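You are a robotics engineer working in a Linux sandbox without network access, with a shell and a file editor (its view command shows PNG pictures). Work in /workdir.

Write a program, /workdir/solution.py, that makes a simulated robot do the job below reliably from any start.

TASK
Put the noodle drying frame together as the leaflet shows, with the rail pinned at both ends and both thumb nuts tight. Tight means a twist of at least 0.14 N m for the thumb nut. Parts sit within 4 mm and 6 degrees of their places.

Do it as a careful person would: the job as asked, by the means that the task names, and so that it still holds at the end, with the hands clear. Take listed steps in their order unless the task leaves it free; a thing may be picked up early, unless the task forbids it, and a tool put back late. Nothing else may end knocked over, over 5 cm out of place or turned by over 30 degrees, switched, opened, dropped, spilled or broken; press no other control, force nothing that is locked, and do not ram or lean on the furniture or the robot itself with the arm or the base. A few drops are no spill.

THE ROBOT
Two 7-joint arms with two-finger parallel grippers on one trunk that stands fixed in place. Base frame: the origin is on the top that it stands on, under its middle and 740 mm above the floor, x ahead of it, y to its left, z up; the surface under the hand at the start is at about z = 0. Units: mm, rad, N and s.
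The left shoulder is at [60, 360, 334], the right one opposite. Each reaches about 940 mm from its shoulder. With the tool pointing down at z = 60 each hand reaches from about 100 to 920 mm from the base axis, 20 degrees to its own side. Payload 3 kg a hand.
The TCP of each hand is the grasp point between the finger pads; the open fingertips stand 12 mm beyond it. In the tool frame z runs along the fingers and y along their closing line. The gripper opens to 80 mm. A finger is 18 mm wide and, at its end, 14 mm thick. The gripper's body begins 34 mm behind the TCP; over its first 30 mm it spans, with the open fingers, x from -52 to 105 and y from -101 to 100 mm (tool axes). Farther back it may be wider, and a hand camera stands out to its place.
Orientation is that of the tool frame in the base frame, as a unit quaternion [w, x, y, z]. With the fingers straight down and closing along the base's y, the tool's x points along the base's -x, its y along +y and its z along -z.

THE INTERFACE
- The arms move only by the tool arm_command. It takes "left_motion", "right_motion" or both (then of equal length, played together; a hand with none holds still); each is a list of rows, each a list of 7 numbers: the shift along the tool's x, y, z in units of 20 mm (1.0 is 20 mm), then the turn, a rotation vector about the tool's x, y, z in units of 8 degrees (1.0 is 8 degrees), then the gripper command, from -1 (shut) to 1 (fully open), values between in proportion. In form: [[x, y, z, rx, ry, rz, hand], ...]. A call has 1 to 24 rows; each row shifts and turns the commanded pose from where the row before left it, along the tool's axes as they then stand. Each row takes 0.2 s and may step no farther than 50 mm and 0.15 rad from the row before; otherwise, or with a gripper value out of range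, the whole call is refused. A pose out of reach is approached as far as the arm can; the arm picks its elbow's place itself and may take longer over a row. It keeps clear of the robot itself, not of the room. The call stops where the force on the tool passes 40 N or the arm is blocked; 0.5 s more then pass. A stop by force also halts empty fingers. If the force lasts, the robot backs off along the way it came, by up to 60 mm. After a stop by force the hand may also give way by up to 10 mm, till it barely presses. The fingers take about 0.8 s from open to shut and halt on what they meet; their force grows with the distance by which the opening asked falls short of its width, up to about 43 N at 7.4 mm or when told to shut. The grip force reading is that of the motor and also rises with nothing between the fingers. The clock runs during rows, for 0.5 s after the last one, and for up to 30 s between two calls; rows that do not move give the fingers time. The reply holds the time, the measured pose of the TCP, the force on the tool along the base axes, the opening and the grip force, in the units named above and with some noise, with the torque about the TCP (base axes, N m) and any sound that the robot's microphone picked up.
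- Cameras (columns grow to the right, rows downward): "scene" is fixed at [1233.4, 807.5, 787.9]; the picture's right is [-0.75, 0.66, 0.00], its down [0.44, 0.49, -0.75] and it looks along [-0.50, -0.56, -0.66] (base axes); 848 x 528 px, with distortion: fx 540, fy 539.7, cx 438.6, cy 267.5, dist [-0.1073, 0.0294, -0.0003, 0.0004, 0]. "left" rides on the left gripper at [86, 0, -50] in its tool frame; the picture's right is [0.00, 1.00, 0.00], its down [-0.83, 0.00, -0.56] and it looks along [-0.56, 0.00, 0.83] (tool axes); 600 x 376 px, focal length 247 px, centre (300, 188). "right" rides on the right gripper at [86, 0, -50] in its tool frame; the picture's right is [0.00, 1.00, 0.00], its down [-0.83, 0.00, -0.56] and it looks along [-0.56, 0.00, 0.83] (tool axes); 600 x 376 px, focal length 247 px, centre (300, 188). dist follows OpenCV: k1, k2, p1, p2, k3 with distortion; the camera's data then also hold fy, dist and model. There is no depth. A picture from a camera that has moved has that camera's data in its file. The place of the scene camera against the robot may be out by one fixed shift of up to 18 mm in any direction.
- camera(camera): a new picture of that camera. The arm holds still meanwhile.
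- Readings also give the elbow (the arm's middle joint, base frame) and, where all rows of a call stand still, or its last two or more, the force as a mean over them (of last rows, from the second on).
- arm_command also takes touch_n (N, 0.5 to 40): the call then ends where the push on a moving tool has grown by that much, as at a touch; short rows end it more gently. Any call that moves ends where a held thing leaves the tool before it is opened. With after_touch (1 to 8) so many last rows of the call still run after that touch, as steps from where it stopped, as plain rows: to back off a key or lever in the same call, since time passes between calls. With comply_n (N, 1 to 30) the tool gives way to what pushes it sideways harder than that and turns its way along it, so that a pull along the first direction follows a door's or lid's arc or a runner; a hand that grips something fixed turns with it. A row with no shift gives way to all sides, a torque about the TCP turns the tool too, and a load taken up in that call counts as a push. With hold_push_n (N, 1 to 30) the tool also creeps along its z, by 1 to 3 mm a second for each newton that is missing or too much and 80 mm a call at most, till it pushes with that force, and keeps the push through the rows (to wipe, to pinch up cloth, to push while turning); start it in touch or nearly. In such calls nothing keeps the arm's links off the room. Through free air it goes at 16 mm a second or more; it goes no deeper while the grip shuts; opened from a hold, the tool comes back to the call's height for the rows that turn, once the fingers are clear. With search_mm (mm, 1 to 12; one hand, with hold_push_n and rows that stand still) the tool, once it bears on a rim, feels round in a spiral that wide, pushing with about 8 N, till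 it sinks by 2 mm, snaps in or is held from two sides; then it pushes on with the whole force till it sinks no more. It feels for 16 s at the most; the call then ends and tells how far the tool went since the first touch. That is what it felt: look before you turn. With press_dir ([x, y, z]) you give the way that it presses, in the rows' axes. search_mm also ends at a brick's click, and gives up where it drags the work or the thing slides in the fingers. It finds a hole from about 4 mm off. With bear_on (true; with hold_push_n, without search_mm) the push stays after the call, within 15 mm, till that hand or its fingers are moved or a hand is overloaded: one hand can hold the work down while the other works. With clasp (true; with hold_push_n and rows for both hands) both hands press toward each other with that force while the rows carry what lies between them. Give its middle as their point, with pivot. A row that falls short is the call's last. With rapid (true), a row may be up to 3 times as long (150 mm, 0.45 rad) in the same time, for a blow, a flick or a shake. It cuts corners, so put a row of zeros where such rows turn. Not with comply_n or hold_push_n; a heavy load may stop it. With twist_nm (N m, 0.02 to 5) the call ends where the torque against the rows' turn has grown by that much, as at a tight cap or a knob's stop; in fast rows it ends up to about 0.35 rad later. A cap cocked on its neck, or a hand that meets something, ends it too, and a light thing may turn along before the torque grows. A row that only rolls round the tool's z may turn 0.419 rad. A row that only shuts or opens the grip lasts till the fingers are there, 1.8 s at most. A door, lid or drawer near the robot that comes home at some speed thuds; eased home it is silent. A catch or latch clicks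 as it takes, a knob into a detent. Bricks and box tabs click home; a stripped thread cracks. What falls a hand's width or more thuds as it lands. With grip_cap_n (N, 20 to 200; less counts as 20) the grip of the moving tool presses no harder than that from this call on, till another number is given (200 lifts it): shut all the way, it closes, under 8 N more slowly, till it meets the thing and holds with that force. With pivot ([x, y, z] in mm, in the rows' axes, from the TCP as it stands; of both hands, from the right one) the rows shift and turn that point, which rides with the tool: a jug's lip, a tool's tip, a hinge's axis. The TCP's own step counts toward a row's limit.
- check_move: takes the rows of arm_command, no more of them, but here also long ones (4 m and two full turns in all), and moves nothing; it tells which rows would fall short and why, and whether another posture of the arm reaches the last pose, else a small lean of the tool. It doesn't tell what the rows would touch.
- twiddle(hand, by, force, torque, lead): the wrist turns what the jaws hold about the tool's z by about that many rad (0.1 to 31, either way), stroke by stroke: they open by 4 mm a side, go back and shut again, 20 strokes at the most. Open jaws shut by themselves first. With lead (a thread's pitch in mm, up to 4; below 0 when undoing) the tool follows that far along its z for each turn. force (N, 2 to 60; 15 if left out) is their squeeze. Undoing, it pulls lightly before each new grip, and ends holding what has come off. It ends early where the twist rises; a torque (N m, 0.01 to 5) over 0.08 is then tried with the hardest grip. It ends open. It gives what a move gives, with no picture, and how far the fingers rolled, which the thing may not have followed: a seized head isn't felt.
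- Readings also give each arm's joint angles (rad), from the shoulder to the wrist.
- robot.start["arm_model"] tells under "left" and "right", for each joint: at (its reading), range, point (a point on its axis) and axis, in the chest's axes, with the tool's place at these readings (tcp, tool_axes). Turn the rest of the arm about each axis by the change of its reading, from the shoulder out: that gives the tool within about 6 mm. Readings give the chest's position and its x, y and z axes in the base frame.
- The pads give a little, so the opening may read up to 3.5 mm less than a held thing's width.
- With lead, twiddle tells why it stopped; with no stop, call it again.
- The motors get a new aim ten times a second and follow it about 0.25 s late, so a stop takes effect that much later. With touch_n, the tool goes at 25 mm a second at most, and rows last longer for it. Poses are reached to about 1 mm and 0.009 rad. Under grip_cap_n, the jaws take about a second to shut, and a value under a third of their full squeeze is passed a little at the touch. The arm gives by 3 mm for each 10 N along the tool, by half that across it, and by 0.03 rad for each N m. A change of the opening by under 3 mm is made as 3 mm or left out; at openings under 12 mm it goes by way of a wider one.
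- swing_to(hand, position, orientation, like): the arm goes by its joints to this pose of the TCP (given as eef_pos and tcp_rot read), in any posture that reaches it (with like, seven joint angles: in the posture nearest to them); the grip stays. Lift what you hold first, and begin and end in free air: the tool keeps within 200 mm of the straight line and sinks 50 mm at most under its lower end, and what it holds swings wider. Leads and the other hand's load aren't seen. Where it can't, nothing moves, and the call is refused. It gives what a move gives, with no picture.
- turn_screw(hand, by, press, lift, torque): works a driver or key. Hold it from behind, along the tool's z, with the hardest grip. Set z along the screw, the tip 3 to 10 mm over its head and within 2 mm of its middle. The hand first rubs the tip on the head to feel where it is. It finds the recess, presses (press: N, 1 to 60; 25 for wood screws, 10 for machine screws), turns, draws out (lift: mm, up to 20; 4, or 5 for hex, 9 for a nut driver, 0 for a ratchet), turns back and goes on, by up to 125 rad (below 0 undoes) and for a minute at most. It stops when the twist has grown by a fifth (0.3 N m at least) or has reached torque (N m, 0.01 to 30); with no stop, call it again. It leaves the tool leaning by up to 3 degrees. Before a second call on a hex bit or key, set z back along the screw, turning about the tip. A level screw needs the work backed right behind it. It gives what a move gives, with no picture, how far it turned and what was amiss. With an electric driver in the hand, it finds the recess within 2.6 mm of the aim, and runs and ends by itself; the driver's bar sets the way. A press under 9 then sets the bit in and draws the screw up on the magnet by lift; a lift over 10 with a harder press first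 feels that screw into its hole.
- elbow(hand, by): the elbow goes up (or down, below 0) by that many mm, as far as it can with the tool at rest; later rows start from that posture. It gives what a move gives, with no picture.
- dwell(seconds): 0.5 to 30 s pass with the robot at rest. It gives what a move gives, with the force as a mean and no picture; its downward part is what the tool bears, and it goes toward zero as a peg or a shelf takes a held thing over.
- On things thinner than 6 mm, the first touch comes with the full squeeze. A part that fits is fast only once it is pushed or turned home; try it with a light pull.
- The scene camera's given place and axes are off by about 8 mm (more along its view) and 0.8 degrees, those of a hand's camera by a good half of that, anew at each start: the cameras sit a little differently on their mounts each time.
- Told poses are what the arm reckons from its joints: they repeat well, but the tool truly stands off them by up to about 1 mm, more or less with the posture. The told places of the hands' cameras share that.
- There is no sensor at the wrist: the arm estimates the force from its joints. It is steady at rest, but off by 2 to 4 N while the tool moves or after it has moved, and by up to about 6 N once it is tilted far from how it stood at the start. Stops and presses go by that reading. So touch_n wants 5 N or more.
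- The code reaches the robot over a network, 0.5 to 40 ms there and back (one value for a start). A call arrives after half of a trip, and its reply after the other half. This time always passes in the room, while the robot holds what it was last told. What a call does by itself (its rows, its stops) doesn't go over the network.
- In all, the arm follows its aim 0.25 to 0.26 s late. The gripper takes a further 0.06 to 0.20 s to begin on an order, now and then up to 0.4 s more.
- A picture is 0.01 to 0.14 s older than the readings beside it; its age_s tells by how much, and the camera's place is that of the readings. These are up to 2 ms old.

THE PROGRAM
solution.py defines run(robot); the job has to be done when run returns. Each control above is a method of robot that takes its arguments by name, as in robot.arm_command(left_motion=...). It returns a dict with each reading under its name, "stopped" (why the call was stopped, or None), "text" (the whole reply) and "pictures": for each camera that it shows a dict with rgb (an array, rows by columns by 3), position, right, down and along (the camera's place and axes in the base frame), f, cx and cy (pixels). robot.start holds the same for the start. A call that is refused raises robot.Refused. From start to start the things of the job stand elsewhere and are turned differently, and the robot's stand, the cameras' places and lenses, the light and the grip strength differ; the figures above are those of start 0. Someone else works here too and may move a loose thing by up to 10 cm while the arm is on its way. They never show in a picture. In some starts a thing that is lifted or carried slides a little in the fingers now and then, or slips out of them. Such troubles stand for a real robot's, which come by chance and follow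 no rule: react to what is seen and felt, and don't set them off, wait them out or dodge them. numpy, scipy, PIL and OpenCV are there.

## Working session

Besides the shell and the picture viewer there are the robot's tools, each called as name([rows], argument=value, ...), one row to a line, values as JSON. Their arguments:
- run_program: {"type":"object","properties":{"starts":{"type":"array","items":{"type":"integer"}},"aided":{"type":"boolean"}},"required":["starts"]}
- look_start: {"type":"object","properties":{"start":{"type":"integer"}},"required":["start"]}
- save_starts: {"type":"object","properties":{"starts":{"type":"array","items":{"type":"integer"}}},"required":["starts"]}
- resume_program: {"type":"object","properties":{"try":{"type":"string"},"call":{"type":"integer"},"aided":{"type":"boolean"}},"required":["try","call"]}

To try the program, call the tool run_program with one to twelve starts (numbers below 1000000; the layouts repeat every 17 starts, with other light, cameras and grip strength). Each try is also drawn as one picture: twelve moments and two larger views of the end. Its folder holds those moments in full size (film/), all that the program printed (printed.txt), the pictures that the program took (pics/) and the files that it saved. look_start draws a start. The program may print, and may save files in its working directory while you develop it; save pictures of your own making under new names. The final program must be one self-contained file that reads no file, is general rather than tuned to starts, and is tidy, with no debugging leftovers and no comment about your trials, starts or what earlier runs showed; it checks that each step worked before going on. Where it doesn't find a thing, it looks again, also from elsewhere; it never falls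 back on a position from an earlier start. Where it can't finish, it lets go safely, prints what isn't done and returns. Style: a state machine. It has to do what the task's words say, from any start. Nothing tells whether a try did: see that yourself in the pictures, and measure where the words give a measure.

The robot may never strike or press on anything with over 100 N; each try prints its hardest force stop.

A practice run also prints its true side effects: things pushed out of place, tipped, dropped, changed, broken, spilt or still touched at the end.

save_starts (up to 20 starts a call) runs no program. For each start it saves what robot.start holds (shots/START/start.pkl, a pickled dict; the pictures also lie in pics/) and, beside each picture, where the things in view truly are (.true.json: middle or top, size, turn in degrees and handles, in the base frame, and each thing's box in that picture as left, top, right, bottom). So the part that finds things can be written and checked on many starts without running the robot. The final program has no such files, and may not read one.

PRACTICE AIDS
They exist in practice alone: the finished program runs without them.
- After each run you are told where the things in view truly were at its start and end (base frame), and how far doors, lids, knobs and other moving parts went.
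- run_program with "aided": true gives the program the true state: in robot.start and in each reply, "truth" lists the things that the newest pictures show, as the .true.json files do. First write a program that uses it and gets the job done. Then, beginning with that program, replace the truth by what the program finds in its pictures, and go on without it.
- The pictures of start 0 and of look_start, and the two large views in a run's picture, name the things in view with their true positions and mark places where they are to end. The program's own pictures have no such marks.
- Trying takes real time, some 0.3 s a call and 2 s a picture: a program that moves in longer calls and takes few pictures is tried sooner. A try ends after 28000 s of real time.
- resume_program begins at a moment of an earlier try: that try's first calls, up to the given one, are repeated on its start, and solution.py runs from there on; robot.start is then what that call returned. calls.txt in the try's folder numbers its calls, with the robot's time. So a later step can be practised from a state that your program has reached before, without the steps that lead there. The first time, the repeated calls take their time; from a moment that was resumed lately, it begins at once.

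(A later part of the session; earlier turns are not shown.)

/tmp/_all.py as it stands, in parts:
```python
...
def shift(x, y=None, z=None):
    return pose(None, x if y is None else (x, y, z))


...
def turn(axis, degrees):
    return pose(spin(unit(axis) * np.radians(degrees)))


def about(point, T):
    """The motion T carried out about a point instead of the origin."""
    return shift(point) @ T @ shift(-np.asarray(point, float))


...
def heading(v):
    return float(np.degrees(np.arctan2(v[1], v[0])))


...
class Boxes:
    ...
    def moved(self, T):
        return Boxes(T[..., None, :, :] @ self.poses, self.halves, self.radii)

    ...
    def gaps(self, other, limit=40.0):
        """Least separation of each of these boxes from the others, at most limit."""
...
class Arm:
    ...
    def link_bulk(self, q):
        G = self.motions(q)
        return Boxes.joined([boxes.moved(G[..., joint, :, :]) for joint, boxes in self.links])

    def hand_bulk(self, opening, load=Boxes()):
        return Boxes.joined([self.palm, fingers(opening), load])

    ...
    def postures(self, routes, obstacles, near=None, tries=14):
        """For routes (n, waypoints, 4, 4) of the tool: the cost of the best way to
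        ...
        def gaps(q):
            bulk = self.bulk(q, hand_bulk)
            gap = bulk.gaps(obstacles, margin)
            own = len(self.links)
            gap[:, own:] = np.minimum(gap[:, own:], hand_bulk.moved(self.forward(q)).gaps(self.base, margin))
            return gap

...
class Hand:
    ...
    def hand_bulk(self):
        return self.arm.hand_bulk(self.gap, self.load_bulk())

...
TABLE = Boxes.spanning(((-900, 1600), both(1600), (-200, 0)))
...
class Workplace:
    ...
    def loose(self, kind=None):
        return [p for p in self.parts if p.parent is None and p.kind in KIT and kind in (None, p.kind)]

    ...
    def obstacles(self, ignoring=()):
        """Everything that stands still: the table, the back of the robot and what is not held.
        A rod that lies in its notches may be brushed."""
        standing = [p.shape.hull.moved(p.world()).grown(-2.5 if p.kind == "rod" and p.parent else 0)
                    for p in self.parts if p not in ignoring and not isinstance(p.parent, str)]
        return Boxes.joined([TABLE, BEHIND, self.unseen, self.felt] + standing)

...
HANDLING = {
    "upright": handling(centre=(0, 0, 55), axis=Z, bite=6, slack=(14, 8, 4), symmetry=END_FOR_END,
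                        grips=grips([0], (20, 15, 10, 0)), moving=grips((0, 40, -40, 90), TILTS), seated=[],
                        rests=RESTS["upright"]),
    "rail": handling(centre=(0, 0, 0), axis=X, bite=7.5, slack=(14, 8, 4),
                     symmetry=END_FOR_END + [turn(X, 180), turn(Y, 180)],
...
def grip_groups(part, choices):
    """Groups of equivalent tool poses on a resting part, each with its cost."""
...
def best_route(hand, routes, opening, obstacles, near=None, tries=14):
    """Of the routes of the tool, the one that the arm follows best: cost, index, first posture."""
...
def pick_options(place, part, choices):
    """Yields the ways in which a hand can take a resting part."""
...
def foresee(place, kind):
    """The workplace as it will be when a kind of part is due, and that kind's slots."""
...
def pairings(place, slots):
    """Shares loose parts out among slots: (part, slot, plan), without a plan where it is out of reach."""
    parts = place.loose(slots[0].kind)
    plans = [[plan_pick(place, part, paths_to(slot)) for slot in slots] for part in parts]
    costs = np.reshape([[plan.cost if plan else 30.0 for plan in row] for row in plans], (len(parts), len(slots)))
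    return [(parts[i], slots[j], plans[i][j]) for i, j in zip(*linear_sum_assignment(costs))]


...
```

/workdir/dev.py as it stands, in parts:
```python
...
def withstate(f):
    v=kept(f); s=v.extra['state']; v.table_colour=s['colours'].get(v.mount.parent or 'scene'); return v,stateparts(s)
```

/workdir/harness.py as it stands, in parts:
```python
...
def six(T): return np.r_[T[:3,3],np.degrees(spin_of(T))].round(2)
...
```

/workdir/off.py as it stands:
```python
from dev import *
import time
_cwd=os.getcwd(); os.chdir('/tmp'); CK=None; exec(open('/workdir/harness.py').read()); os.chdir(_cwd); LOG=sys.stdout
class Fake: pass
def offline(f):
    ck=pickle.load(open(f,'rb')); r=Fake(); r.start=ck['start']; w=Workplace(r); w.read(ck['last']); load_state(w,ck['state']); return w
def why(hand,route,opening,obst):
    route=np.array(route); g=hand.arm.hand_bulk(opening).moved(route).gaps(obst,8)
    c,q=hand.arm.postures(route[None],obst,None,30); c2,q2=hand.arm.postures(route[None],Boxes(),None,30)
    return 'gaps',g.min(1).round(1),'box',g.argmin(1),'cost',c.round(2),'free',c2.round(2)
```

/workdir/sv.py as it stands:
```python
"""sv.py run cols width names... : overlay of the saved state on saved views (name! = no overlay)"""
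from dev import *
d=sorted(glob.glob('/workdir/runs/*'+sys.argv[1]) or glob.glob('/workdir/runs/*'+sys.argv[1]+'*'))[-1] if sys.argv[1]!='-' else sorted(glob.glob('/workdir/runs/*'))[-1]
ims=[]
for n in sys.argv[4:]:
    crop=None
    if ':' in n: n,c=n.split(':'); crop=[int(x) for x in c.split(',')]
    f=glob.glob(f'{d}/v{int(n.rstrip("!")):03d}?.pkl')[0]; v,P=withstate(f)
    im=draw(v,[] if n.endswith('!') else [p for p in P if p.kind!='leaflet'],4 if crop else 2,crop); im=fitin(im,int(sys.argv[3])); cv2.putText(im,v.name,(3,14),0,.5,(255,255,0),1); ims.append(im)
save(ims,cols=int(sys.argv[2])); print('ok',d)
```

```bash
cd /workdir && for s in 32 27 33; do echo == $s; awk '/CHECKPOINT 09/{f=1} f' runs/032_start$s/log.txt | grep -e "aim inhand" -e "^home" -e "  inspect rod" -e "LOCATE" -e "PLAN rod"| sed -E 's, +, ,g; s,\[ ,[,g; s,np.float64,,g' | awk '/PLAN/{p=$3} /aim/{a=$0} /home/{print p,a,$1,$2,$3,$4} /inspect/{print}' | head -12 | cut -c1-170; python3 -c "
from dev import *
f=sorted(glob.glob('runs/032_start$s/v*.pkl'))[-1]; v,P=withstate(f); T=[p for p in P if p.kind=='plank'][0].local; print('final plank',T[:3,3],heading(T[:3,0]))"; done
```

```text
== 32
right  aim inhand [0.08 -0.44 7.55 0.22 -179.98 0.12] host [570.11 79.11 -0.44 0. -0. 82.92] home [-0.4 -0.2 -0.2]
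right  aim inhand [0.22 -0.4 7.42 0.22 -179.97 -0.23] host [570.31 78.86 -0.12 -0.01 -0.01 82.82] home [0.4 -0.6 -0.2]
right  aim inhand [-0.19 -0.42 7.59 0.24 -179.9 0.12] host [570.21 78.22 0.36 -0. -0.01 82.77] home [-0. 0.1 0.3]
right  aim inhand [0.05 -0.39 7.29 0.18 -179.89 0.13] host [569.94 77.94 0.04 -0. -0. 82.73] home [0.5 -0.3 0.3]
right  aim inhand [0.22 -0.42 7.73 0.09 -179.74 -0.42] host [569.94 77.52 -0.1 0. 0. 82.79] home [0.2 0.1 -0.2]
right  aim inhand [0.26 -0.45 8.1 0.11 -179.98 -0.07] host [569.66 78.14 0.41 0.01 0. 82.76] home [0.1 -0. 0.4]
 inspect rod [-0.32 0.75 0.27 0. -0.2 -0.07] 0.94 248 [0.98 1. ]
 inspect rod [1.57 0.94 0.08 0. -0.11 -0.06] 0.93 244 [0.97 1. ]
 inspect rod [0.18 0.34 0.27 0. -0.08 -0.08] 0.93 225 [0.98 1. ]
 inspect rod [0.94 -0.12 0.49 -0. -0.03 -0.03] 0.96 242 [0.97 1. ]
 inspect rod [1.74 -0.57 0.42 -0. -0.26 -0.01] 0.97 273 [0.97 1. ]
 inspect rod [2.93 -0.56 0.39 -0. -0.19 0.02] 0.97 282 [0.96 1. ]
final plank [569.66  79.21   0.6 ] 82.77238733387354
== 27
left  aim inhand [0.1 -0.08 7.1 -179.75 -0.26 0.09] host [639.73 273.16 -0.16 -0. 0. 92.15] home [-0.2 -0.3 -0.
left  aim inhand [0.64 -0.07 6.99 -179.86 -0.1 0.2 ] host [639.95 273.66 0.31 0.01 -0.01 92.11] home [0.2 -0.3 -0.4]
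left  aim inhand [-0.64 -0.01 6.93 179.87 0.33 -0.5 ] host [639.84 274.42 0.67 -0. 0.01 92.03] home [-0.2 0.1 0.9]
left  aim inhand [-0.12 -0.06 7.49 179.86 0.3 -0.53] host [639.75 273.29 0.68 0. 0.01 92.12] home [-0.6 -0.1 0.3]
right  aim inhand [2.35 -0.83 9.38 0.05 -165.15 -0.09] host [639.05 271.28 -0.56 0. 0.01 92.16] home [-0. -0.3 -0.
right  aim inhand [1.99 -0.83 10.41 -0.03 -165.42 -0.38] host [639.79 271.61 -0.08 0.01 -0.01 92.14] home [-0.3 0. 0.3]
 inspect rod [-0.42 1.4 0.66 0. 0.21 0.01] 0.97 289 [1. 1.]
 inspect rod [-0.69 0.91 0.9 0. 0.16 -0.02] 0.9 262 [1. 1.]
 inspect rod [3.04 0.56 0.71 0. 0.12 -0.02] 0.95 254 [1. 1.]
 inspect rod [0.5 0.47 0.59 -0. -0.03 0.05] 0.93 234 [1. 1.]
 inspect rod [0.52 0.3 0.58 -0. -0. 0.02] 0.9 236 [0.98 1. ]
 inspect rod [0.98 0.24 0.58 -0. -0.04 0.04] 0.9 232 [0.96 1. ]
final plank [639.5  272.52   0.62] 92.11973008842145
== 33
left  aim inhand [0.13 -0.36 7.25 -179.74 -0.06 0.25] host [597.46 171.3 -0.16 -0. 0. 76.61] home [-0.3 -0.3 0.
left  aim inhand [-2.22 -0.4 8.41 178.39 0.07 23.03] host [597.61 171.42 0.55 0.01 -0.01 76.55] home [0.3 -0.2 -1.4]
right  aim inhand [0.14 -0.72 7.04 0.11 -179.65 0.07] host [597.97 170.33 0.35 0. -0. 76.68] home [0.5 -0.1 0.6]
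right  aim inhand [-0.16 -0.7 7.16 0.13 -179.52 -0.11] host [598.24 171.29 1.64 -0. -0.01 76.66] home [0.1 -0.1 -0.3]
right  aim inhand [-0.14 -0.65 7.19 0.12 -179.91 0.09] host [597.57 170.99 0.68 0.01 -0. 76.64] home [0.4 -0.1 0.3]
right  aim inhand [-0.13 -0.69 7.21 -0.05 -179.7 0.27] host [597.83 170.81 1.25 -0.01 -0. 76.65] home [0.4 -0. -0.5]
 inspect rod [-0.24 1.44 0. 0. 0.06 0.07] 0.89 296 [0.99 1. ]
 inspect rod [2.33 0.91 0.1 0. 0.03 0.01] 0.94 308 [0.99 1. ]
 inspect rod [1.52 0.79 0.3 0. 0.13 0.01] 0.96 298 [1. 1.]
 inspect rod [1.87 0.66 0.59 0. 0.13 0.05] 0.92 269 [1. 1.]
 inspect rod [0.67 0.36 0.54 -0. 0.04 0.07] 0.91 278 [1. 1.]
 inspect rod [0.77 0.22 0.65 0. 0.11 0.02] 0.94 250 [1. 0.99]
final plank [597.86 170.83   1.02] 76.61966925438921
```

```bash
cd /workdir && grep -n -e FETCH -e PLAN -e SURVEY runs/032_start13/log.txt | cut -c1-150 | head -14; grep -n -e FETCH -e PLAN runs/027_start13/log.txt | cut -c1-150 | head -5; cat > t_.py <<'EOF'
from off import *
for run in ('032_start13','027_start13'):
    w=offline(f'runs/{run}/ck_00.pkl')
    print([(p.kind,p.local[:3,3].round().tolist()) for p in w.parts if p.kind in('nut','block','rail','pin','plank')], w.table_top)
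    n=max(w.loose('nut'),key=lambda p:p.local[0,3])
    o=list(pick_options(w,n,HANDLING['nut'].moving)); print([(x.hand.name,round(x.cost,1),x.opening) for x in o])
    fut,sl=foresee(w,'nut'); o=list(pick_options(fut,n,HANDLING['nut'].moving)); print('future',[(x.hand.name,round(x.cost,1),x.opening) for x in o])
    print([(a.local[:2,3],c and round(c.cost,1)) for a,b,c in pairings(fut,sl)])
EOF
python3 t_.py
```

```text
64:SURVEY 10 plank 0.98/1669 block 0.92/454 upright 0.96/591,0.98/648 rail 0.98/1101 arm 0.96/267,0.96/166 rod 0.99/233,0.98/256,0.95/745,0.93/571,0.9
67:FETCH nut 4.7164935193298145 True
68:PLAN nut right 2.4 [854.1  -28.25   0.  ] [  -2.9    -0.78   18.99 -166.07  -21.86  -52.36] [ 624. -418.    0.] cpu 36.1
104:FETCH nut inf False
105:FETCH pin 4.347684197835682 False
106:PLAN pin right 0.69 [756.11 119.31  29.  ] [  -2.2    -8.21   17.79 -104.27  -80.01  -60.2 ] [ 516. -418.   29.] cpu 74.6
138:FETCH nut inf False
139:PLAN upright left 0.37 [860.58 334.71   8.03] [  -8.83   -0.     55.   -147.44   -0.01 -103.24] False cpu 100.7
188:PLAN upright left 0.2 [803.45 403.     8.  ] [  -8.85   -0.     55.   -147.45   -0.01 -103.24] False cpu 102.3
231:PLAN rail right 3.18 [799.41 100.9    9.96] [-140.     -0.      6.9     0.    160.      0.01] False cpu 103.8
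414:PLAN pin left 0.55 [750.77 237.46  29.01] [  2.2    8.21  17.79  76.53 -99.74  44.19] False cpu 119.0
473:PLAN pin right 0.44 [ 516. -418.   29.] [  0.     8.5   17.79  90.73 -90.73  52.38] False cpu 122.3
534:PLAN arm left 0.28 [733.29 644.07   0.01] [ -0.     0.    15.   127.28 127.28  -0.  ] False cpu 126.2
582:PLAN arm left 0.07 [610.68 533.06   0.03] [  -0.     -0.     15.   -127.28 -127.28   -0.  ] False cpu 128.2
44:FETCH nut 4.713936957095452 True
45:PLAN nut right 2.38 [853.99 -28.26   0.  ] [  -2.9    -0.78   18.99 -166.07  -21.86  -52.36] [ 624. -418.    0.] cpu 42.4
74:FETCH nut inf False
75:FETCH pin 4.118445376822899 False
76:PLAN pin left 0.58 [756.15 119.33  29.  ] [  -4.25   -7.36   17.79 -117.    -67.55  -67.55] [ 444. -238.   29.] cpu 84.1
[('plank', [635.0, 104.0, -0.0]), ('block', [875.0, 171.0, 0.0]), ('rail', [799.0, 101.0, 10.0]), ('pin', [751.0, 237.0, 29.0]), ('pin', [756.0, 119.0, 29.0]), ('nut', [854.0, -28.0, 0.0]), ('nut', [893.0, 73.0, 0.0])] [[ 224.  944.]
 [-594.  798.]]
[]
future []
[(array([854.1 , -28.25]), np.float64(4.7)), (array([892.99,  73.15]), None)]
[('plank', [634.0, 104.0, -0.0]), ('block', [875.0, 171.0, 0.0]), ('rail', [799.0, 101.0, 10.0]), ('pin', [756.0, 119.0, 29.0]), ('pin', [751.0, 237.0, 29.0]), ('nut', [854.0, -28.0, 0.0]), ('nut', [893.0, 73.0, 0.0])] [[ 224.  944.]
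 [-594.  798.]]
[]
future []
[(array([853.99, -28.26]), np.float64(4.7)), (array([892.86,  73.18]), None)]
```

```bash
cd /workdir && cat t_plan.py | head -40; cat > t_.py <<'EOF'
from off import *
w=offline(f'runs/032_start13/ck_00.pkl')
n=max(w.loose('nut'),key=lambda p:p.local[0,3])
print(w.hands['left'].arm.low,w.hands['left'].arm.high,w.hands['left'].arm.points[0], [ (p.kind,heading(p.local[:3,0])) for p in w.parts if p.kind=='block'])
for name,ob in (('free',TABLE),('all',w.obstacles([n])),('norail',w.obstacles([n]+w.loose('rail'))),('noblock',w.obstacles([n]+w.loose('block')))):
  for g in [(0,-25,0),(3,-35,0),(4,-45,0),(3,-50,-1),(4,-55,0),(4,-60,0),(4,-65,0),(0,25,-1.5),(-3,35,0),(-4,45,0)]:
    out=[]
    for cost,tools in grip_groups(n,[g]):
        routes=[[shift(0,0,r)@t for r in (55,25,12,0)] for t in tools]
        for h in w.hands.values():
            c,b,q=best_route(h,routes,24.8+8,ob,h.joints,30)
            if np.isfinite(c): out.append((h.name,round(c,1),round(heading(tools[b][:3,2])),q[3].round(2)))
    if out: print(name,g,out)
EOF
python3 t_.py
```

```text
"""t_plan.py kind rest_index n : plan from random odd rests"""
from off import *
kind,ri,n=sys.argv[1],int(sys.argv[2]),int(sys.argv[3]); rng=np.random.default_rng(int(sys.argv[4]) if len(sys.argv)>4 else 0)
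stage={'upright':'01','rail':'02','pin':'04','arm':'06','nut':'08','rod':'14'}[kind]
files=sorted(glob.glob(f'/workdir/runs/02[456]*/ck_{stage}.pkl'))
for k in range(n):
    f=files[rng.integers(len(files))]; w=offline(f); slots=slots_of(w)
    if not w.loose(kind): continue
    part=w.loose(kind)[0]; others=Boxes.joined([p.shape.hull.moved(p.world()) for p in w.parts if p is not part])
    while True:
        c=w.plank.local[:2,3]+rng.normal(0,(130,260)); T=shift(*c,0)@turn(Z,rng.uniform(0,360))@RESTS[kind][ri]
        o=corners(part.shape.hull.moved(T)).reshape(-1,3)[:,:2]
        if part.shape.hull.moved(T).gaps(others).min()>12 and (o>w.table_top[:,0]).all() and (o<w.table_top[:,1]).all() and c[0]>w.plank.local[0,3]-200: break
    part.local=T; out=[]; t=time.time()
    for step in range(4):
        try: plan,slot=plan_step(w,[s for s in slots if not s.part and s.kind==kind])
        except Trouble as e: out.append('FAIL'); break
        out.append('%s %s %.1f %s'%(plan.part.kind,plan.hand.name[0],plan.cost,'' if slot else '>'+str(plan.rest[:3,3].round())))
        if slot: break
        plan.part.local=plan.rest; w.moved.append(plan.part)
    print(f[14:-10],T[:2,3].round(),'rel',carry(inverse(w.plank.local),T[:3,3])[:2].round(),out,round(time.time()-t),'s',flush=True)
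[-2.86 -1.73 -2.86  0.1  -2.86 -0.58 -3.65] [2.86 1.73 2.86 3.04 2.86 3.12 2.08] [ 60.1 359.9 334.1] [('block', 90.3165338054424)]
free (3, -35, 0) [('left', np.float64(2.5), -15, np.float64(0.91))]
free (4, -45, 0) [('left', np.float64(1.5), -15, np.float64(1.03))]
free (3, -50, -1) [('left', np.float64(3.1), -15, np.float64(1.02))]
free (-3, 35, 0) [('left', np.float64(3.5), -15, np.float64(0.92))]
```

```bash
cd /workdir && cat > t_.py <<'EOF'
from off import *
w=offline(f'runs/032_start13/ck_00.pkl')
n=max(w.loose('nut'),key=lambda p:p.local[0,3]); h=w.hands['left']
others=[p for p in w.parts if p is not n]
for g in [(0,-25,0),(2,-30,0),(3,-35,0),(3,-40,0),(4,-45,0),(3,-50,-1),(-3,35,0),(3,-35,3),(4,-45,3)]:
    for cost,tools in grip_groups(n,[g]):
        for t in tools:
            route=np.array([shift(0,0,r)@t for r in (55,25,12,0)])
            c,q=h.arm.postures(route[None],TABLE,None,40)
            if np.isfinite(c[0]):
                hb=h.arm.hand_bulk(24.8+4).moved(route); lb=h.arm.link_bulk(q[0])
                hits=[(p.kind,'hand',round(hb.gaps(p.shape.hull.moved(p.local)).min(),1),int(hb.gaps(p.shape.hull.moved(p.local)).min(0).argmin())) for p in others if hb.gaps(p.shape.hull.moved(p.local)).min()<1]
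                hits+=[(p.kind,'link',round(lb.gaps(p.shape.hull.moved(p.local)).min(),1),int(lb.gaps(p.shape.hull.moved(p.local)).min(0).argmin())) for p in others if lb.gaps(p.shape.hull.moved(p.local)).min()<1]
                print(g,round(heading(t[:3,2])),round(c[0],1),q[0,-1],str(hits).replace('np.float64',''))
EOF
python3 t_.py; python3 sv.py 032_start13 2 600 '2!' '3!'
```

```text
(3, -35, 0) -15 2.4 [ 0.37  1.47 -0.08  0.7   0.02  0.37 -3.04] [('leaflet', 'link', (-24.0), 2)]
(3, -40, 0) -30 2.8 [ 0.12  1.5   0.43  0.75 -0.41  0.27 -3.3 ] [('block', 'hand', (0.1), 8), ('leaflet', 'link', (0.5), 1)]
(3, -40, 0) -15 1.6 [ 0.36  1.44 -0.06  0.79 -0.04  0.21 -2.99] [('leaflet', 'link', (-18.7), 2)]
(3, -40, 0) 0 2.2 [ 0.43  1.47 -0.22  0.72 -0.27  0.33 -2.44] [('leaflet', 'link', (-32.3), 2)]
(4, -45, 0) -30 2.6 [ 0.06  1.53  0.52  0.78 -0.59  0.16 -3.22] [('block', 'hand', (-1.8), 0), ('pin', 'hand', (0.5), 5), ('leaflet', 'link', (-1.0), 1)]
(4, -45, 0) -15 1.5 [ 0.34  1.45 -0.05  0.83 -0.21  0.08 -2.85] [('block', 'hand', (-1.8), 0), ('rail', 'hand', (-0.5), 1), ('leaflet', 'link', (-15.2), 2), ('plank', 'link', (-0.4), 7)]
(4, -45, 0) 0 2.0 [ 0.44  1.45 -0.26  0.78 -0.44  0.22 -2.24] [('block', 'hand', (-0.7), 0), ('rail', 'hand', (0.4), 1), ('leaflet', 'link', (-29.8), 2), ('plank', 'link', (-7.8), 7)]
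(3, -50, -1) -45 3.3 [0.28 1.48 0.14 0.69 0.95 0.34 1.78] [('block', 'hand', (-11.5), 1), ('pin', 'hand', (-13.6), 5), ('leaflet', 'link', (-15.3), 1)]
(3, -50, -1) -30 3.4 [ 0.07  1.57  0.51  0.77 -0.54  0.05 -3.28] [('block', 'hand', (-6.5), 0), ('rail', 'hand', (-2.6), 1), ('pin', 'hand', (-10.9), 5), ('leaflet', 'link', (-9.7), 1), ('plank', 'link', (-6.5), 7)]
(3, -50, -1) -15 2.3 [ 0.42  1.49 -0.16  0.81  0.12 -0.03 -3.05] [('block', 'hand', (-6.5), 0), ('rail', 'hand', (-5.8), 1), ('leaflet', 'link', (-36.5), 2), ('plank', 'link', (-12.2), 7)]
(3, -50, -1) 0 3.2 [ 0.35  1.48 -0.11  0.71 -0.95  0.22 -1.9 ] [('block', 'hand', (-3.5), 0), ('rail', 'hand', (-5.1), 1), ('leaflet', 'link', (-23.1), 1), ('plank', 'link', (-18.8), 7)]
(-3, 35, 0) -15 2.4 [ 0.35  1.47 -0.03  0.7  -0.05  0.37  0.14] [('rail', 'hand', (-14.5), 2), ('pin', 'hand', (-0.1), 2), ('leaflet', 'link', (-20.9), 1)]
(3, -35, 3) -30 3.7 [ 0.21  1.47  0.25  0.69 -0.12  0.4  -3.4 ] [('leaflet', 'link', (-5.5), 1)]
(3, -35, 3) -15 2.2 [ 0.36  1.45 -0.06  0.72 -0.01  0.36 -3.03] [('leaflet', 'link', (-20.1), 2)]
(4, -45, 3) -45 4.3 [ 0.36  1.46 -0.07  0.68  1.    0.43  1.92] [('block', 'hand', (-8.4), 1), ('leaflet', 'link', (-21.7), 2)]
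(4, -45, 3) -30 2.3 [ 0.08  1.5   0.47  0.81 -0.49  0.14 -3.26] [('block', 'hand', (-0.4), 8)]
(4, -45, 3) -15 1.4 [ 0.44  1.45 -0.18  0.84  0.24  0.08 -3.15] [('leaflet', 'link', (-30.4), 2)]
(4, -45, 3) 0 1.8 [ 0.45  1.44 -0.28  0.8  -0.4   0.21 -2.26] [('leaflet', 'link', (-29.3), 2), ('plank', 'link', (-5.0), 7)]
ok /workdir/runs/032_start13
```

```bash
cd /workdir && cat > t_.py <<'EOF'
from off import *
for run in ('032_start13','027_start13'):
  w=offline(f'runs/{run}/ck_00.pkl')
  n=max(w.loose('nut'),key=lambda p:p.local[0,3]); h=w.hands['left']
  ob=w.obstacles([n]); print([six(p.local) for p in w.parts if p.kind=='leaflet'])
  for g in [(2,-30,0),(3,-35,0),(3,-38,0),(3,-41,0),(4,-45,0),(3,-35,2),(3,-40,2),(4,-45,2),(5,-50,2)]:
    for cost,tools in grip_groups(n,[g]):
        out=[]
        t0=min(tools,key=lambda t:abs(heading(t[:3,2])))
        for yaw in range(-48,10,4):
            t=about(n.local[:3,3],turn(Z,yaw-heading(t0[:3,2])))@t0
            c,b,q=best_route(h,[[shift(0,0,r)@t for r in (55,25,12,0)]],24.8+4,ob,None,80)
            if np.isfinite(c): out.append((yaw,round(float(c),1),q[[2,4,6]].round(1).tolist()))
        print(g,out)
EOF
python3 t_.py
```

```text
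[array([463.95, 122.69,   0.03,   0.  ,  -0.  ,   5.63])]
(2, -30, 0) []
(3, -35, 0) []
(3, -38, 0) []
(3, -41, 0) []
(4, -45, 0) []
(3, -35, 2) []
(3, -40, 2) [(-32, 5.2, [0.5, -0.5, -3.3]), (-28, 4.1, [0.4, -0.4, -3.2]), (-24, 3.8, [0.3, -0.3, -3.1]), (-20, 4.1, [0.3, -0.6, -2.8])]
(4, -45, 2) []
(5, -50, 2) []
[array([461.53, 124.77,  -0.01,   0.  ,   0.  ,   4.62])]
(2, -30, 0) []
(3, -35, 0) []
(3, -38, 0) []
(3, -41, 0) []
(4, -45, 0) []
(3, -35, 2) []
(3, -40, 2) [(-28, 4.1, [0.3, -0.3, -3.2]), (-24, 3.8, [0.3, -0.3, -3.1]), (-20, 4.0, [0.3, -0.6, -2.9])]
(4, -45, 2) []
(5, -50, 2) []
```

View /workdir/v/a.png

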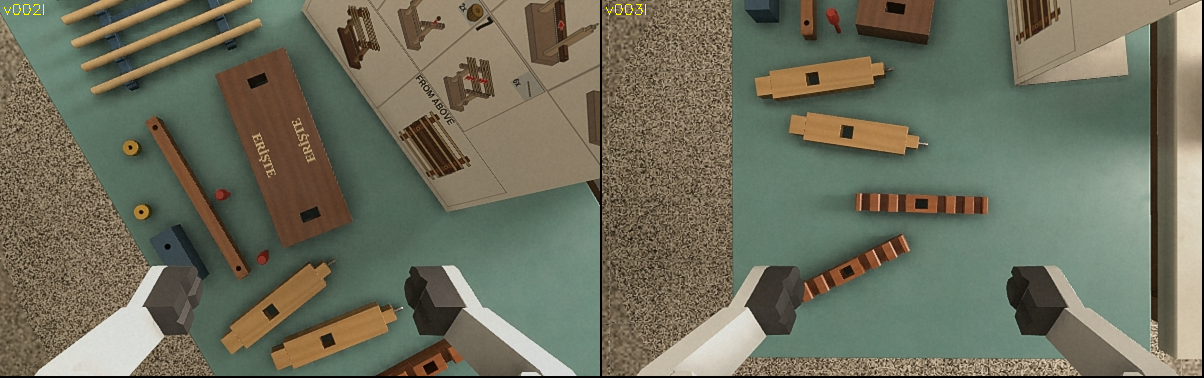

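```bash
cd /workdir && wc -l src/* && cat src/h_picking.py
```

```text
   179 src/a_geometry.py
   271 src/b_shapes.py
   230 src/c_fitting.py
   276 src/d_finding.py
   234 src/e_arm.py
   117 src/f_hands.py
   280 src/g_cell.py
   361 src/h_picking.py
   469 src/i_joining.py
   142 src/j_job.py
  2559 total
# ----------------------------------------------------------------------------
# Choosing a grip and picking a part up
# ----------------------------------------------------------------------------

def handling(**values):
    return SimpleNamespace(**values)


ANY_WAY_ROUND = [turn(Z, a) for a in range(0, 360, 15)]
END_FOR_END = [pose(), turn(Z, 180)]


def grips(stations, tilts, rise=0.0):
    return [(station, tilt, rise) for station in stations for tilt in tilts]


ROUND = {"pin": 18.0, "nut": 24.8, "rod": 12.0}     # widths
PIN_HEAD = [(8.5, -60, 0), (9.5, -52, 0), (8.5, -67, 0)]
TILTS = (0, -20, 20, -40)

# centre and axis: where and along what the part is gripped; bite: how far the fingertips reach
# below the centre; slack: opening over its width; grips: how far from the centre, with what tilt
# and how much higher, the best first; moving: grips that are good enough to move it elsewhere;
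# seated: grips for a part that is in the frame; rests: the ways in which it may be put down.
# A rail or an arm that lies on the wrong face is stood on end, to be taken by its other faces,
# and a nut that lies upside down is tipped on to its rim.
HANDLING = {
    "upright": handling(centre=(0, 0, 55), axis=Z, bite=6, slack=(14, 8, 4), symmetry=END_FOR_END,
                        grips=grips([0], (20, 15, 10, 0)), moving=grips((0, 40, -40, 90), TILTS), seated=[],
                        rests=RESTS["upright"]),
    "rail": handling(centre=(0, 0, 0), axis=X, bite=7.5, slack=(14, 8, 4),
                     symmetry=END_FOR_END + [turn(X, 180), turn(Y, 180)],
                     grips=grips([12 - RAIL_END], (25, 20, 15)) + grips([7], (-65, -72), RAIL_END - 18),
                     moving=grips((0, 60, 120), TILTS) + grips((0, 60, 120), (0, -20), 8) + [(-120, 20, 0)],
                     seated=[(-RAIL_END - 5, 25, 0), (RAIL_END + 5, -45, 0), (-25, 0, 0), (RAIL_END + 5, -78, 0)],
                     rests=[RESTS["rail"][0], shift(0, 0, RAIL_END) @ turn(Y, 90), RESTS["rail"][1]]),
    "arm": handling(centre=(0, 0, 11), axis=Y, bite=8, slack=(14, 8, 4), symmetry=END_FOR_END,
                    grips=grips([0], (0, -12, 12, -24, 24)) + [(4, -75, 0), (-4, 75, 0), (4, -66, 0)],
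                    moving=grips((47, 77, -77), TILTS) + grips((47, 77), [0], 8), seated=[],
                    rests=[pose(), shift(0, 0, 108) @ turn(X, 90) @ shift(0, 0, -11), *RESTS["arm"][1:]]),
    "pin": handling(centre=(0, 0, 10), axis=Z, bite=6, slack=(14, 8, 4), symmetry=ANY_WAY_ROUND,
                    grips=PIN_HEAD + [(-5, 20, 0), (-5, 10, 0), (-10, 20, 0), (-13, 25, 0)],
                    moving=PIN_HEAD + grips((0, -5), TILTS), seated=PIN_HEAD, rests=RESTS["pin"]),
    "nut": handling(centre=(0, 0, 8), axis=Z, bite=4, slack=(14, 8, 4), symmetry=ANY_WAY_ROUND,
                    grips=grips([0], (0, -15, 25)) + [(3, -35, 0), (4, -45, 0)],
                    moving=grips([0], (0, -15, -25)) + [(0, 25, -1.5), (3, -35, 0), (4, -45, 0), (3, -50, -1)],
                    seated=[(0, 0, 0)],
                    rests=RESTS["nut"][:2] + [shift(0, 0, 14) @ turn(Y, 105) @ shift(0, 0, -8), RESTS["nut"][2]]),
    "rod": handling(centre=(0, 0, 0), axis=X, bite=4.5, slack=(12, 5), symmetry=END_FOR_END,
                    grips=grips((0, 30, 60), (0, -15, 15, -30)), moving=grips((0, 70, 130, -130), TILTS),
                    seated=grips((0, 40), (0, -15)), rests=RESTS["rod"][1:2]),
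}


def fingertip_depth(tilt):
    """How far the lowest corner of the fingers stands under the TCP."""
    return 12 * np.cos(np.radians(tilt)) + 9 * abs(np.sin(np.radians(tilt)))


def width_of(part, local):
    """The width between the fingers of a part whose pose is given in the tool's axes."""
    return ROUND.get(part.kind) or float(np.ptp(corners(part.shape.hull.moved(local))[..., 1]))


def between_pads(part, local):
    """A held part's pose once the pads have squared and centred it."""
    h = HANDLING[part.kind]
    if part.kind in ROUND:
        axis = local[:3, :3] @ h.axis
        square = aligned(axis, axis * (1, 0, 1))
    else:
        across = local[:3, np.abs(local[1, :3]).argmax()]
        square = aligned(across, Y * np.sign(across[1]))
    local = square @ local
    return shift(0, -carry(local, h.centre)[1], 0) @ local


def grip_groups(part, choices):
    """Groups of equivalent tool poses on a resting part, each with its cost."""
    h, T = HANDLING[part.kind], part.world()
    centre, axis = carry(T, h.centre), T[:3, :3] @ h.axis
    if abs(axis[2]) < 0.7:
        groups = [(way, [heading(way)]) for way in (axis, -axis)]
    else:
        yaws = heading(T[:3, np.abs(T[2, :3]).argmin()]) + np.arange(0, 360, 15)
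        groups = [(X, yaws)] if part.kind in ROUND else [(X, [yaw]) for yaw in yaws[::6]]
    for (k, (station, tilt, rise)), (way, yaws) in itertools.product(enumerate(choices), groups):
        height = max(centre[2] + station * way[2] - h.bite + rise, 2.5) + fingertip_depth(tilt)
        yield 0.3 * min(k, 8), [shift(*centre[:2], height) @ turn(Z, yaw) @ shift(station * length(way[:2]), 0, 0)
                                @ tool_turn(0, tilt) for yaw in yaws]


def best_route(hand, routes, opening, obstacles, near=None, tries=14):
    """Of the routes of the tool, the one that the arm follows best: cost, index, first posture."""
    routes = np.array(routes)
    bulk = hand.arm.hand_bulk(opening).moved(routes)
    gaps = bulk.gaps(obstacles, 8)
    costs = np.where(gaps.min((1, 2)) > 0.8, (8 - gaps[..., :len(hand.arm.palm)].min((1, 2))) / 8, np.inf)
    usable = np.flatnonzero(np.isfinite(costs))
    if not len(usable):
        return np.inf, None, None
    strain, joints = hand.arm.postures(routes[usable], obstacles, near, tries)
    best = np.argmin(strain + costs[usable])
    return strain[best] + costs[usable[best]], usable[best], joints[best, 0]


def tool_routes(part, grip, paths):
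    """The tool's routes that take a part so gripped along one of the paths, any way round."""
    routes = [[T @ S @ grip for T in path] for path in paths for S in HANDLING[part.kind].symmetry]
    return [route + [route[-1] @ shift(0, 0, -RETREAT)] for route in routes]


def covered(place, part):
    """Whether another part lies on a loose one."""
    others = Boxes.joined([p.shape.solid.moved(p.local) for p in place.loose() if p is not part and p.kind != "block"])
    lifted = np.array([shift(0, 0, rise) @ part.local for rise in (10, 20, 30)])
    return part.parent is None and part.shape.solid.moved(lifted).gaps(others).min() < -3


def pick_options(place, part, choices):
    """Yields the ways in which a hand can take a resting part."""
    obstacles = place.obstacles(ignoring=[part])
    own, pads = part.shape.hull.moved(part.world()), Boxes.spanning((both(9), both(4), (-6, 12)))
    for cost, tools in [] if covered(place, part) else grip_groups(part, choices):
        local = inverse(tools[0]) @ part.world()
        width, span = width_of(part, between_pads(part, local)), width_of(part, local)
        routes = [[shift(0, 0, rise) @ tool for rise in (HOVER + 10, 25, 12, 0)] for tool in tools]
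        for hand in place.hands.values():
            if hand.arm.palm.moved(tools[0]).gaps(own).min() < 0.5 or pads.moved(tools[0]).gaps(own).min() > -3:
                continue
            for k, slack in enumerate(HANDLING[part.kind].slack):
                strain, best, joints = best_route(hand, routes, span + slack, obstacles, hand.joints)
                if np.isfinite(strain):
                    yield SimpleNamespace(cost=cost + strain + k, hand=hand, part=part, width=width, joints=joints,
                                          opening=span + slack, grip=inverse(part.world()) @ tools[best], rest=None)
                    break


def best_option(place, options, paths):
    """Of the ways to take a part, the best from which the hand can go on along one of the paths."""
    best = None
    for option in sorted(options, key=lambda o: o.cost):
        if best is None or option.cost < best.cost:
            routes = tool_routes(option.part, option.grip, paths)
            cost = option.cost + best_route(option.hand, routes, option.width + 5, place.obstacles([option.part]))[0]
            if np.isfinite(cost) and (best is None or cost < best.cost):
                best = SimpleNamespace(**{**vars(option), "cost": cost})
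    return best


def plan_pick(place, part, paths):
    return best_option(place, pick_options(place, part, HANDLING[part.kind].grips), paths)


IN_HAND = (0.5, 0.3, 0.5, 0.25, 0.3, 0.25)      # leeway of a held part, in the tool's axes
SLID = (3, 0.4, 3, 0.4, 4, 0.4)                 # the same once it has slid


@contextlib.contextmanager
def kept_lengthwise(part):
    """Keeps a rod from being slid along by fits to close views, which show its ends badly."""
    before = part.local
    yield
    if part.kind == "rod":
        part.local = part.local @ shift((inverse(part.local) @ before)[0, 3], 0, 0)


def approach(place, plan):
    """Takes the open hand to over a part, as planned."""
    hand = plan.hand
    place.park(place.other(hand))
    hand.open()
    place.travel(hand, plan.joints, shift(0, 0, HOVER + 10) @ plan.part.world() @ plan.grip)


def descend(place, plan):
    """Lowers the fingers round the part."""
    hand, tool = plan.hand, plan.part.world() @ plan.grip
    hand.opening = plan.opening
    hand.glide(shift(0, 0, HOVER) @ tool, rest=3)
    if hand.glide(shift(0, 0, 18) @ tool, tool, step=5, rest=1, touch_n=15):
        hand.glide(shift(0, 0, HOVER) @ tool, step=12)
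        if plan.part.parent is None:
            place.felt = Boxes.joined([place.felt, fingers(plan.opening).grown(-3).moved(tool)])
        raise Trouble(f"the hand met something over the {plan.part.kind}")


def take_hold(place, plan):
    hand = plan.hand
    descend(place, plan)
    hand.set_fingers(0)
    if abs(hand.gap - plan.width + 1.5) > 3.5:
        hand.set_fingers(plan.opening)
        raise Trouble(f"the fingers missed the {plan.part.kind}")
    hand.held_width = plan.width


def pick_up(place, plan):
    """Takes a part as planned, after a close look at it, and lifts it."""
    hand, part = plan.hand, plan.part
    approach(place, plan)
    views = [place.picture(hand.name), place.picture("scene")]
    with kept_lengthwise(part):
        search(views[:1], part, place.parts, (4, 4, 0, 0, 0, 0))
        fit(views[:1], [part], {part: (1.5, 1.5, 0.7, 0.1, 0.1, 2)}, place.parts)
    if place.check_loose(views, part.local[:3, 3]):
        raise Trouble("something has been moved")
    take_hold(place, plan)
    place.felt = Boxes()
    part.attach(hand.name, between_pads(part, inverse(hand.pose) @ part.local))
    hand.load = part
    hand.glide(shift(0, 0, 10) @ hand.aim, shift(0, 0, HOVER + 10) @ hand.aim, step=15)


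def onlookers(views, hand):
    """The leeway of the hands' poses in views from other hands than this one."""
    return {view.tools[view.mount.parent]: (1, 1, 1, 0.15, 0.15, 0.15) for view in views
            if view.mount.parent and not (hand and view.mount is hand.mount)}


def check_grip(place, hand, views):
    """Finds how the held part sits in the fingers, also where it has slid; tells whether it could."""
    part = hand.load
    first = fit(views, [part], {part: IN_HAND, **onlookers(views, hand)}, place.parts)
    if first.share(part) < 0.85:
        slid = Part(part.kind, part.anchor, hand.name)
        others = [p for p in place.parts if p is not part]
        with kept_lengthwise(slid):
            search(views, slid, others, (14, 0, 14, 0, 20, 0))
        second = fit(views, [slid], {slid: SLID, **onlookers(views, hand)}, others)
        if second.amount(slid) > 1.15 * first.amount(part) + 2:
            print('SLID',six(part.local),six(slid.local),first.share(part),second.share(slid),file=LOG)
            part.attach(hand.name, slid.local)
            return not second.under(0.45, slid)
    print('  grip',part.kind,round(first.share(part),2),round(first.amount(part)),file=LOG)
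    return not first.under(0.45, part)


def let_go(hand, slack):
    """Opens the fingers a little and draws the hand back."""
    hand.load = None
    hand.set_fingers(hand.held_width + slack)
    hand.glide(hand.aim @ shift(0, 0, -15), hand.aim @ shift(0, 0, -RETREAT), step=12)


def bring(place, hand, paths):
    """Carries the held part to the start of the best path; tells which one that is and
    relabels the part so that it follows the path as it stands."""
    part = hand.load
    symmetry = HANDLING[part.kind].symmetry
    routes = tool_routes(part, inverse(part.local), paths)
    cost, best, joints = best_route(hand, routes, hand.gap + 5, place.obstacles_for(hand), hand.joints, 40)
    if not np.isfinite(cost):
        raise NoRoom(f"the {part.kind} cannot be brought to its place as it is held")
    part.attach(hand.name, part.local @ inverse(symmetry[best % len(symmetry)]))
    place.travel(hand, joints, routes[best][0])
    return best // len(symmetry)


def set_down_path(rest):
    return [shift(0, 0, rise) @ rest for rise in (HOVER, 20, 1.5)]


def spare_rests(place, part, rest):
    """Poses in which a part would rest that way on bare table, with room round it
    and away from the table's edges, the handiest first."""
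    turns = []
    for T in (turn(Z, yaw) @ rest for yaw in range(0, 360, 45)):
        if all(apart(T @ S, other)[1] > 10 for S in HANDLING[part.kind].symmetry for other in turns):
            turns.append(T)
    clear = 4 * cv2.distanceTransform(place.bare_table.astype(np.uint8), cv2.DIST_L2, 3)
    rests = np.array([shift(spot) @ T for spot in ground(REACH, 4)[::9, ::9][clear[::9, ::9] > 40] for T in turns])
    points = np.vstack([corners(part.shape.hull).reshape(-1, 3), part.shape.inner_points()[:60]])
    outlines = points @ rests[:, :2, :3].transpose(0, 2, 1) + rests[:, None, :2, 3]
    bare = sample(clear, (outlines - np.array(REACH)[:, 0]) / 4).min(1)
    inside = np.minimum(outlines - place.table_top[:, 0], place.table_top[:, 1] - outlines).min((1, 2))
    others = [p.shape.hull.moved(p.local) for p in place.parts if p is not part and p.parent is None]
    room = part.shape.hull.moved(rests).gaps(Boxes.joined(others + [place.site()]), 100).min(1)
    stretch = np.min([np.linalg.norm(rests[:, :2, 3] - h.arm.points[0, :2], axis=1) for h in place.hands.values()], 0)
    distance = np.linalg.norm(rests[:, :2, 3] - part.world(place.tools())[:2, 3], axis=1)
    costs = distance / 4 + 2 * np.maximum(np.abs(stretch - 570) - 110, 0) - 2 * room - 3 * np.minimum(inside, 170)
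    chosen = []
    for k in np.argsort(costs):
        if (room[k] > 35 and bare[k] > 30 and inside[k] > 60 and len(chosen) < 60
                and all(length(rests[k] - T) > 80 or length((rests[k] - T)[:3, :3]) > 0.1 for T in chosen)):
            chosen.append(rests[k])
    return chosen


def relays(place, part):
    """Yields, for each way in which a part may rest, the plans that put it down so on a spare spot."""
    options = list(pick_options(place, part, HANDLING[part.kind].moving))

    def plans(rests):
        misses = 0
        for rest in rests:
            plan = best_option(place, options, [set_down_path(rest)])
            if plan:
                plan.rest = rest
                yield plan
            misses = 0 if plan else misses + 1
            if misses > 30:
                return

    for way in HANDLING[part.kind].rests if options else []:
        yield plans(spare_rests(place, part, way))


def plan_relay(place, part, paths, future=None, limit=np.inf):
    """A way to move a part to a spot from which it can be taken along one of the paths
    for less than the limit, once things stand as they do in the future workplace."""
    future = copy.copy(future or place)
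    others = [p for p in future.parts if p is not part]
    for plans in relays(place, part):
        good = []
        for plan in plans:
            future.parts = others + [Part(part.kind, plan.rest)]
            onward = plan_pick(future, future.parts[-1], paths)
            if onward and onward.cost < limit:
                plan.cost += onward.cost
                good.append(plan)
                if len(good) == 4:
                    break
        if good:
            return min(good, key=lambda plan: plan.cost)
    return None


def plan_move(place, parts):
    """A way to move one of the parts that have not been moved yet to a spot with room round it."""
    return next((plan for part in parts if part not in place.moved
                 for plans in relays(place, part) for plan in plans), None)


def set_down(place, hand, rests):
    """Puts the held part down on the table in one of the poses, and sees whether it stays there."""
    part = hand.load
    rest = rests[bring(place, hand, [set_down_path(T) for T in rests])]
    seen = check_grip(place, hand, [place.picture(hand.name)])
    tool = rest @ inverse(part.local)
    stopped = hand.glide(shift(0, 0, 12) @ tool, shift(0, 0, -1) @ tool, step=4, touch_n=7, rest=1)
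    if seen and stopped and hand.pose[2, 3] > tool[2, 3] + 5:
        hand.glide(shift(0, 0, HOVER) @ tool, step=12)
        place.bare_table &= np.linalg.norm(ground(REACH, 4) - rest[:3, 3] * (1, 1, 0), axis=2) > 40
        raise Trouble(f"something is in the way where the {part.kind} was to be put down")
    part.attach(None, rest)
    place.moved.append(part)
    let_go(hand, 12)
    hand.open()
    place.check_loose([place.picture(hand.name), place.picture("scene")], rest[:3, 3])


def put_aside(place, hand):
    """Puts the held part down wherever there is room for it."""
    place.park(place.other(hand))
    for way in HANDLING[hand.load.kind].rests:
        rests = spare_rests(place, hand.load, way)
        for first in range(0, len(rests), 5):
            with contextlib.suppress(NoRoom):
                return set_down(place, hand, rests[first:first + 5])
    raise Trouble(f"there is no room to put the {hand.load.kind} down")
```

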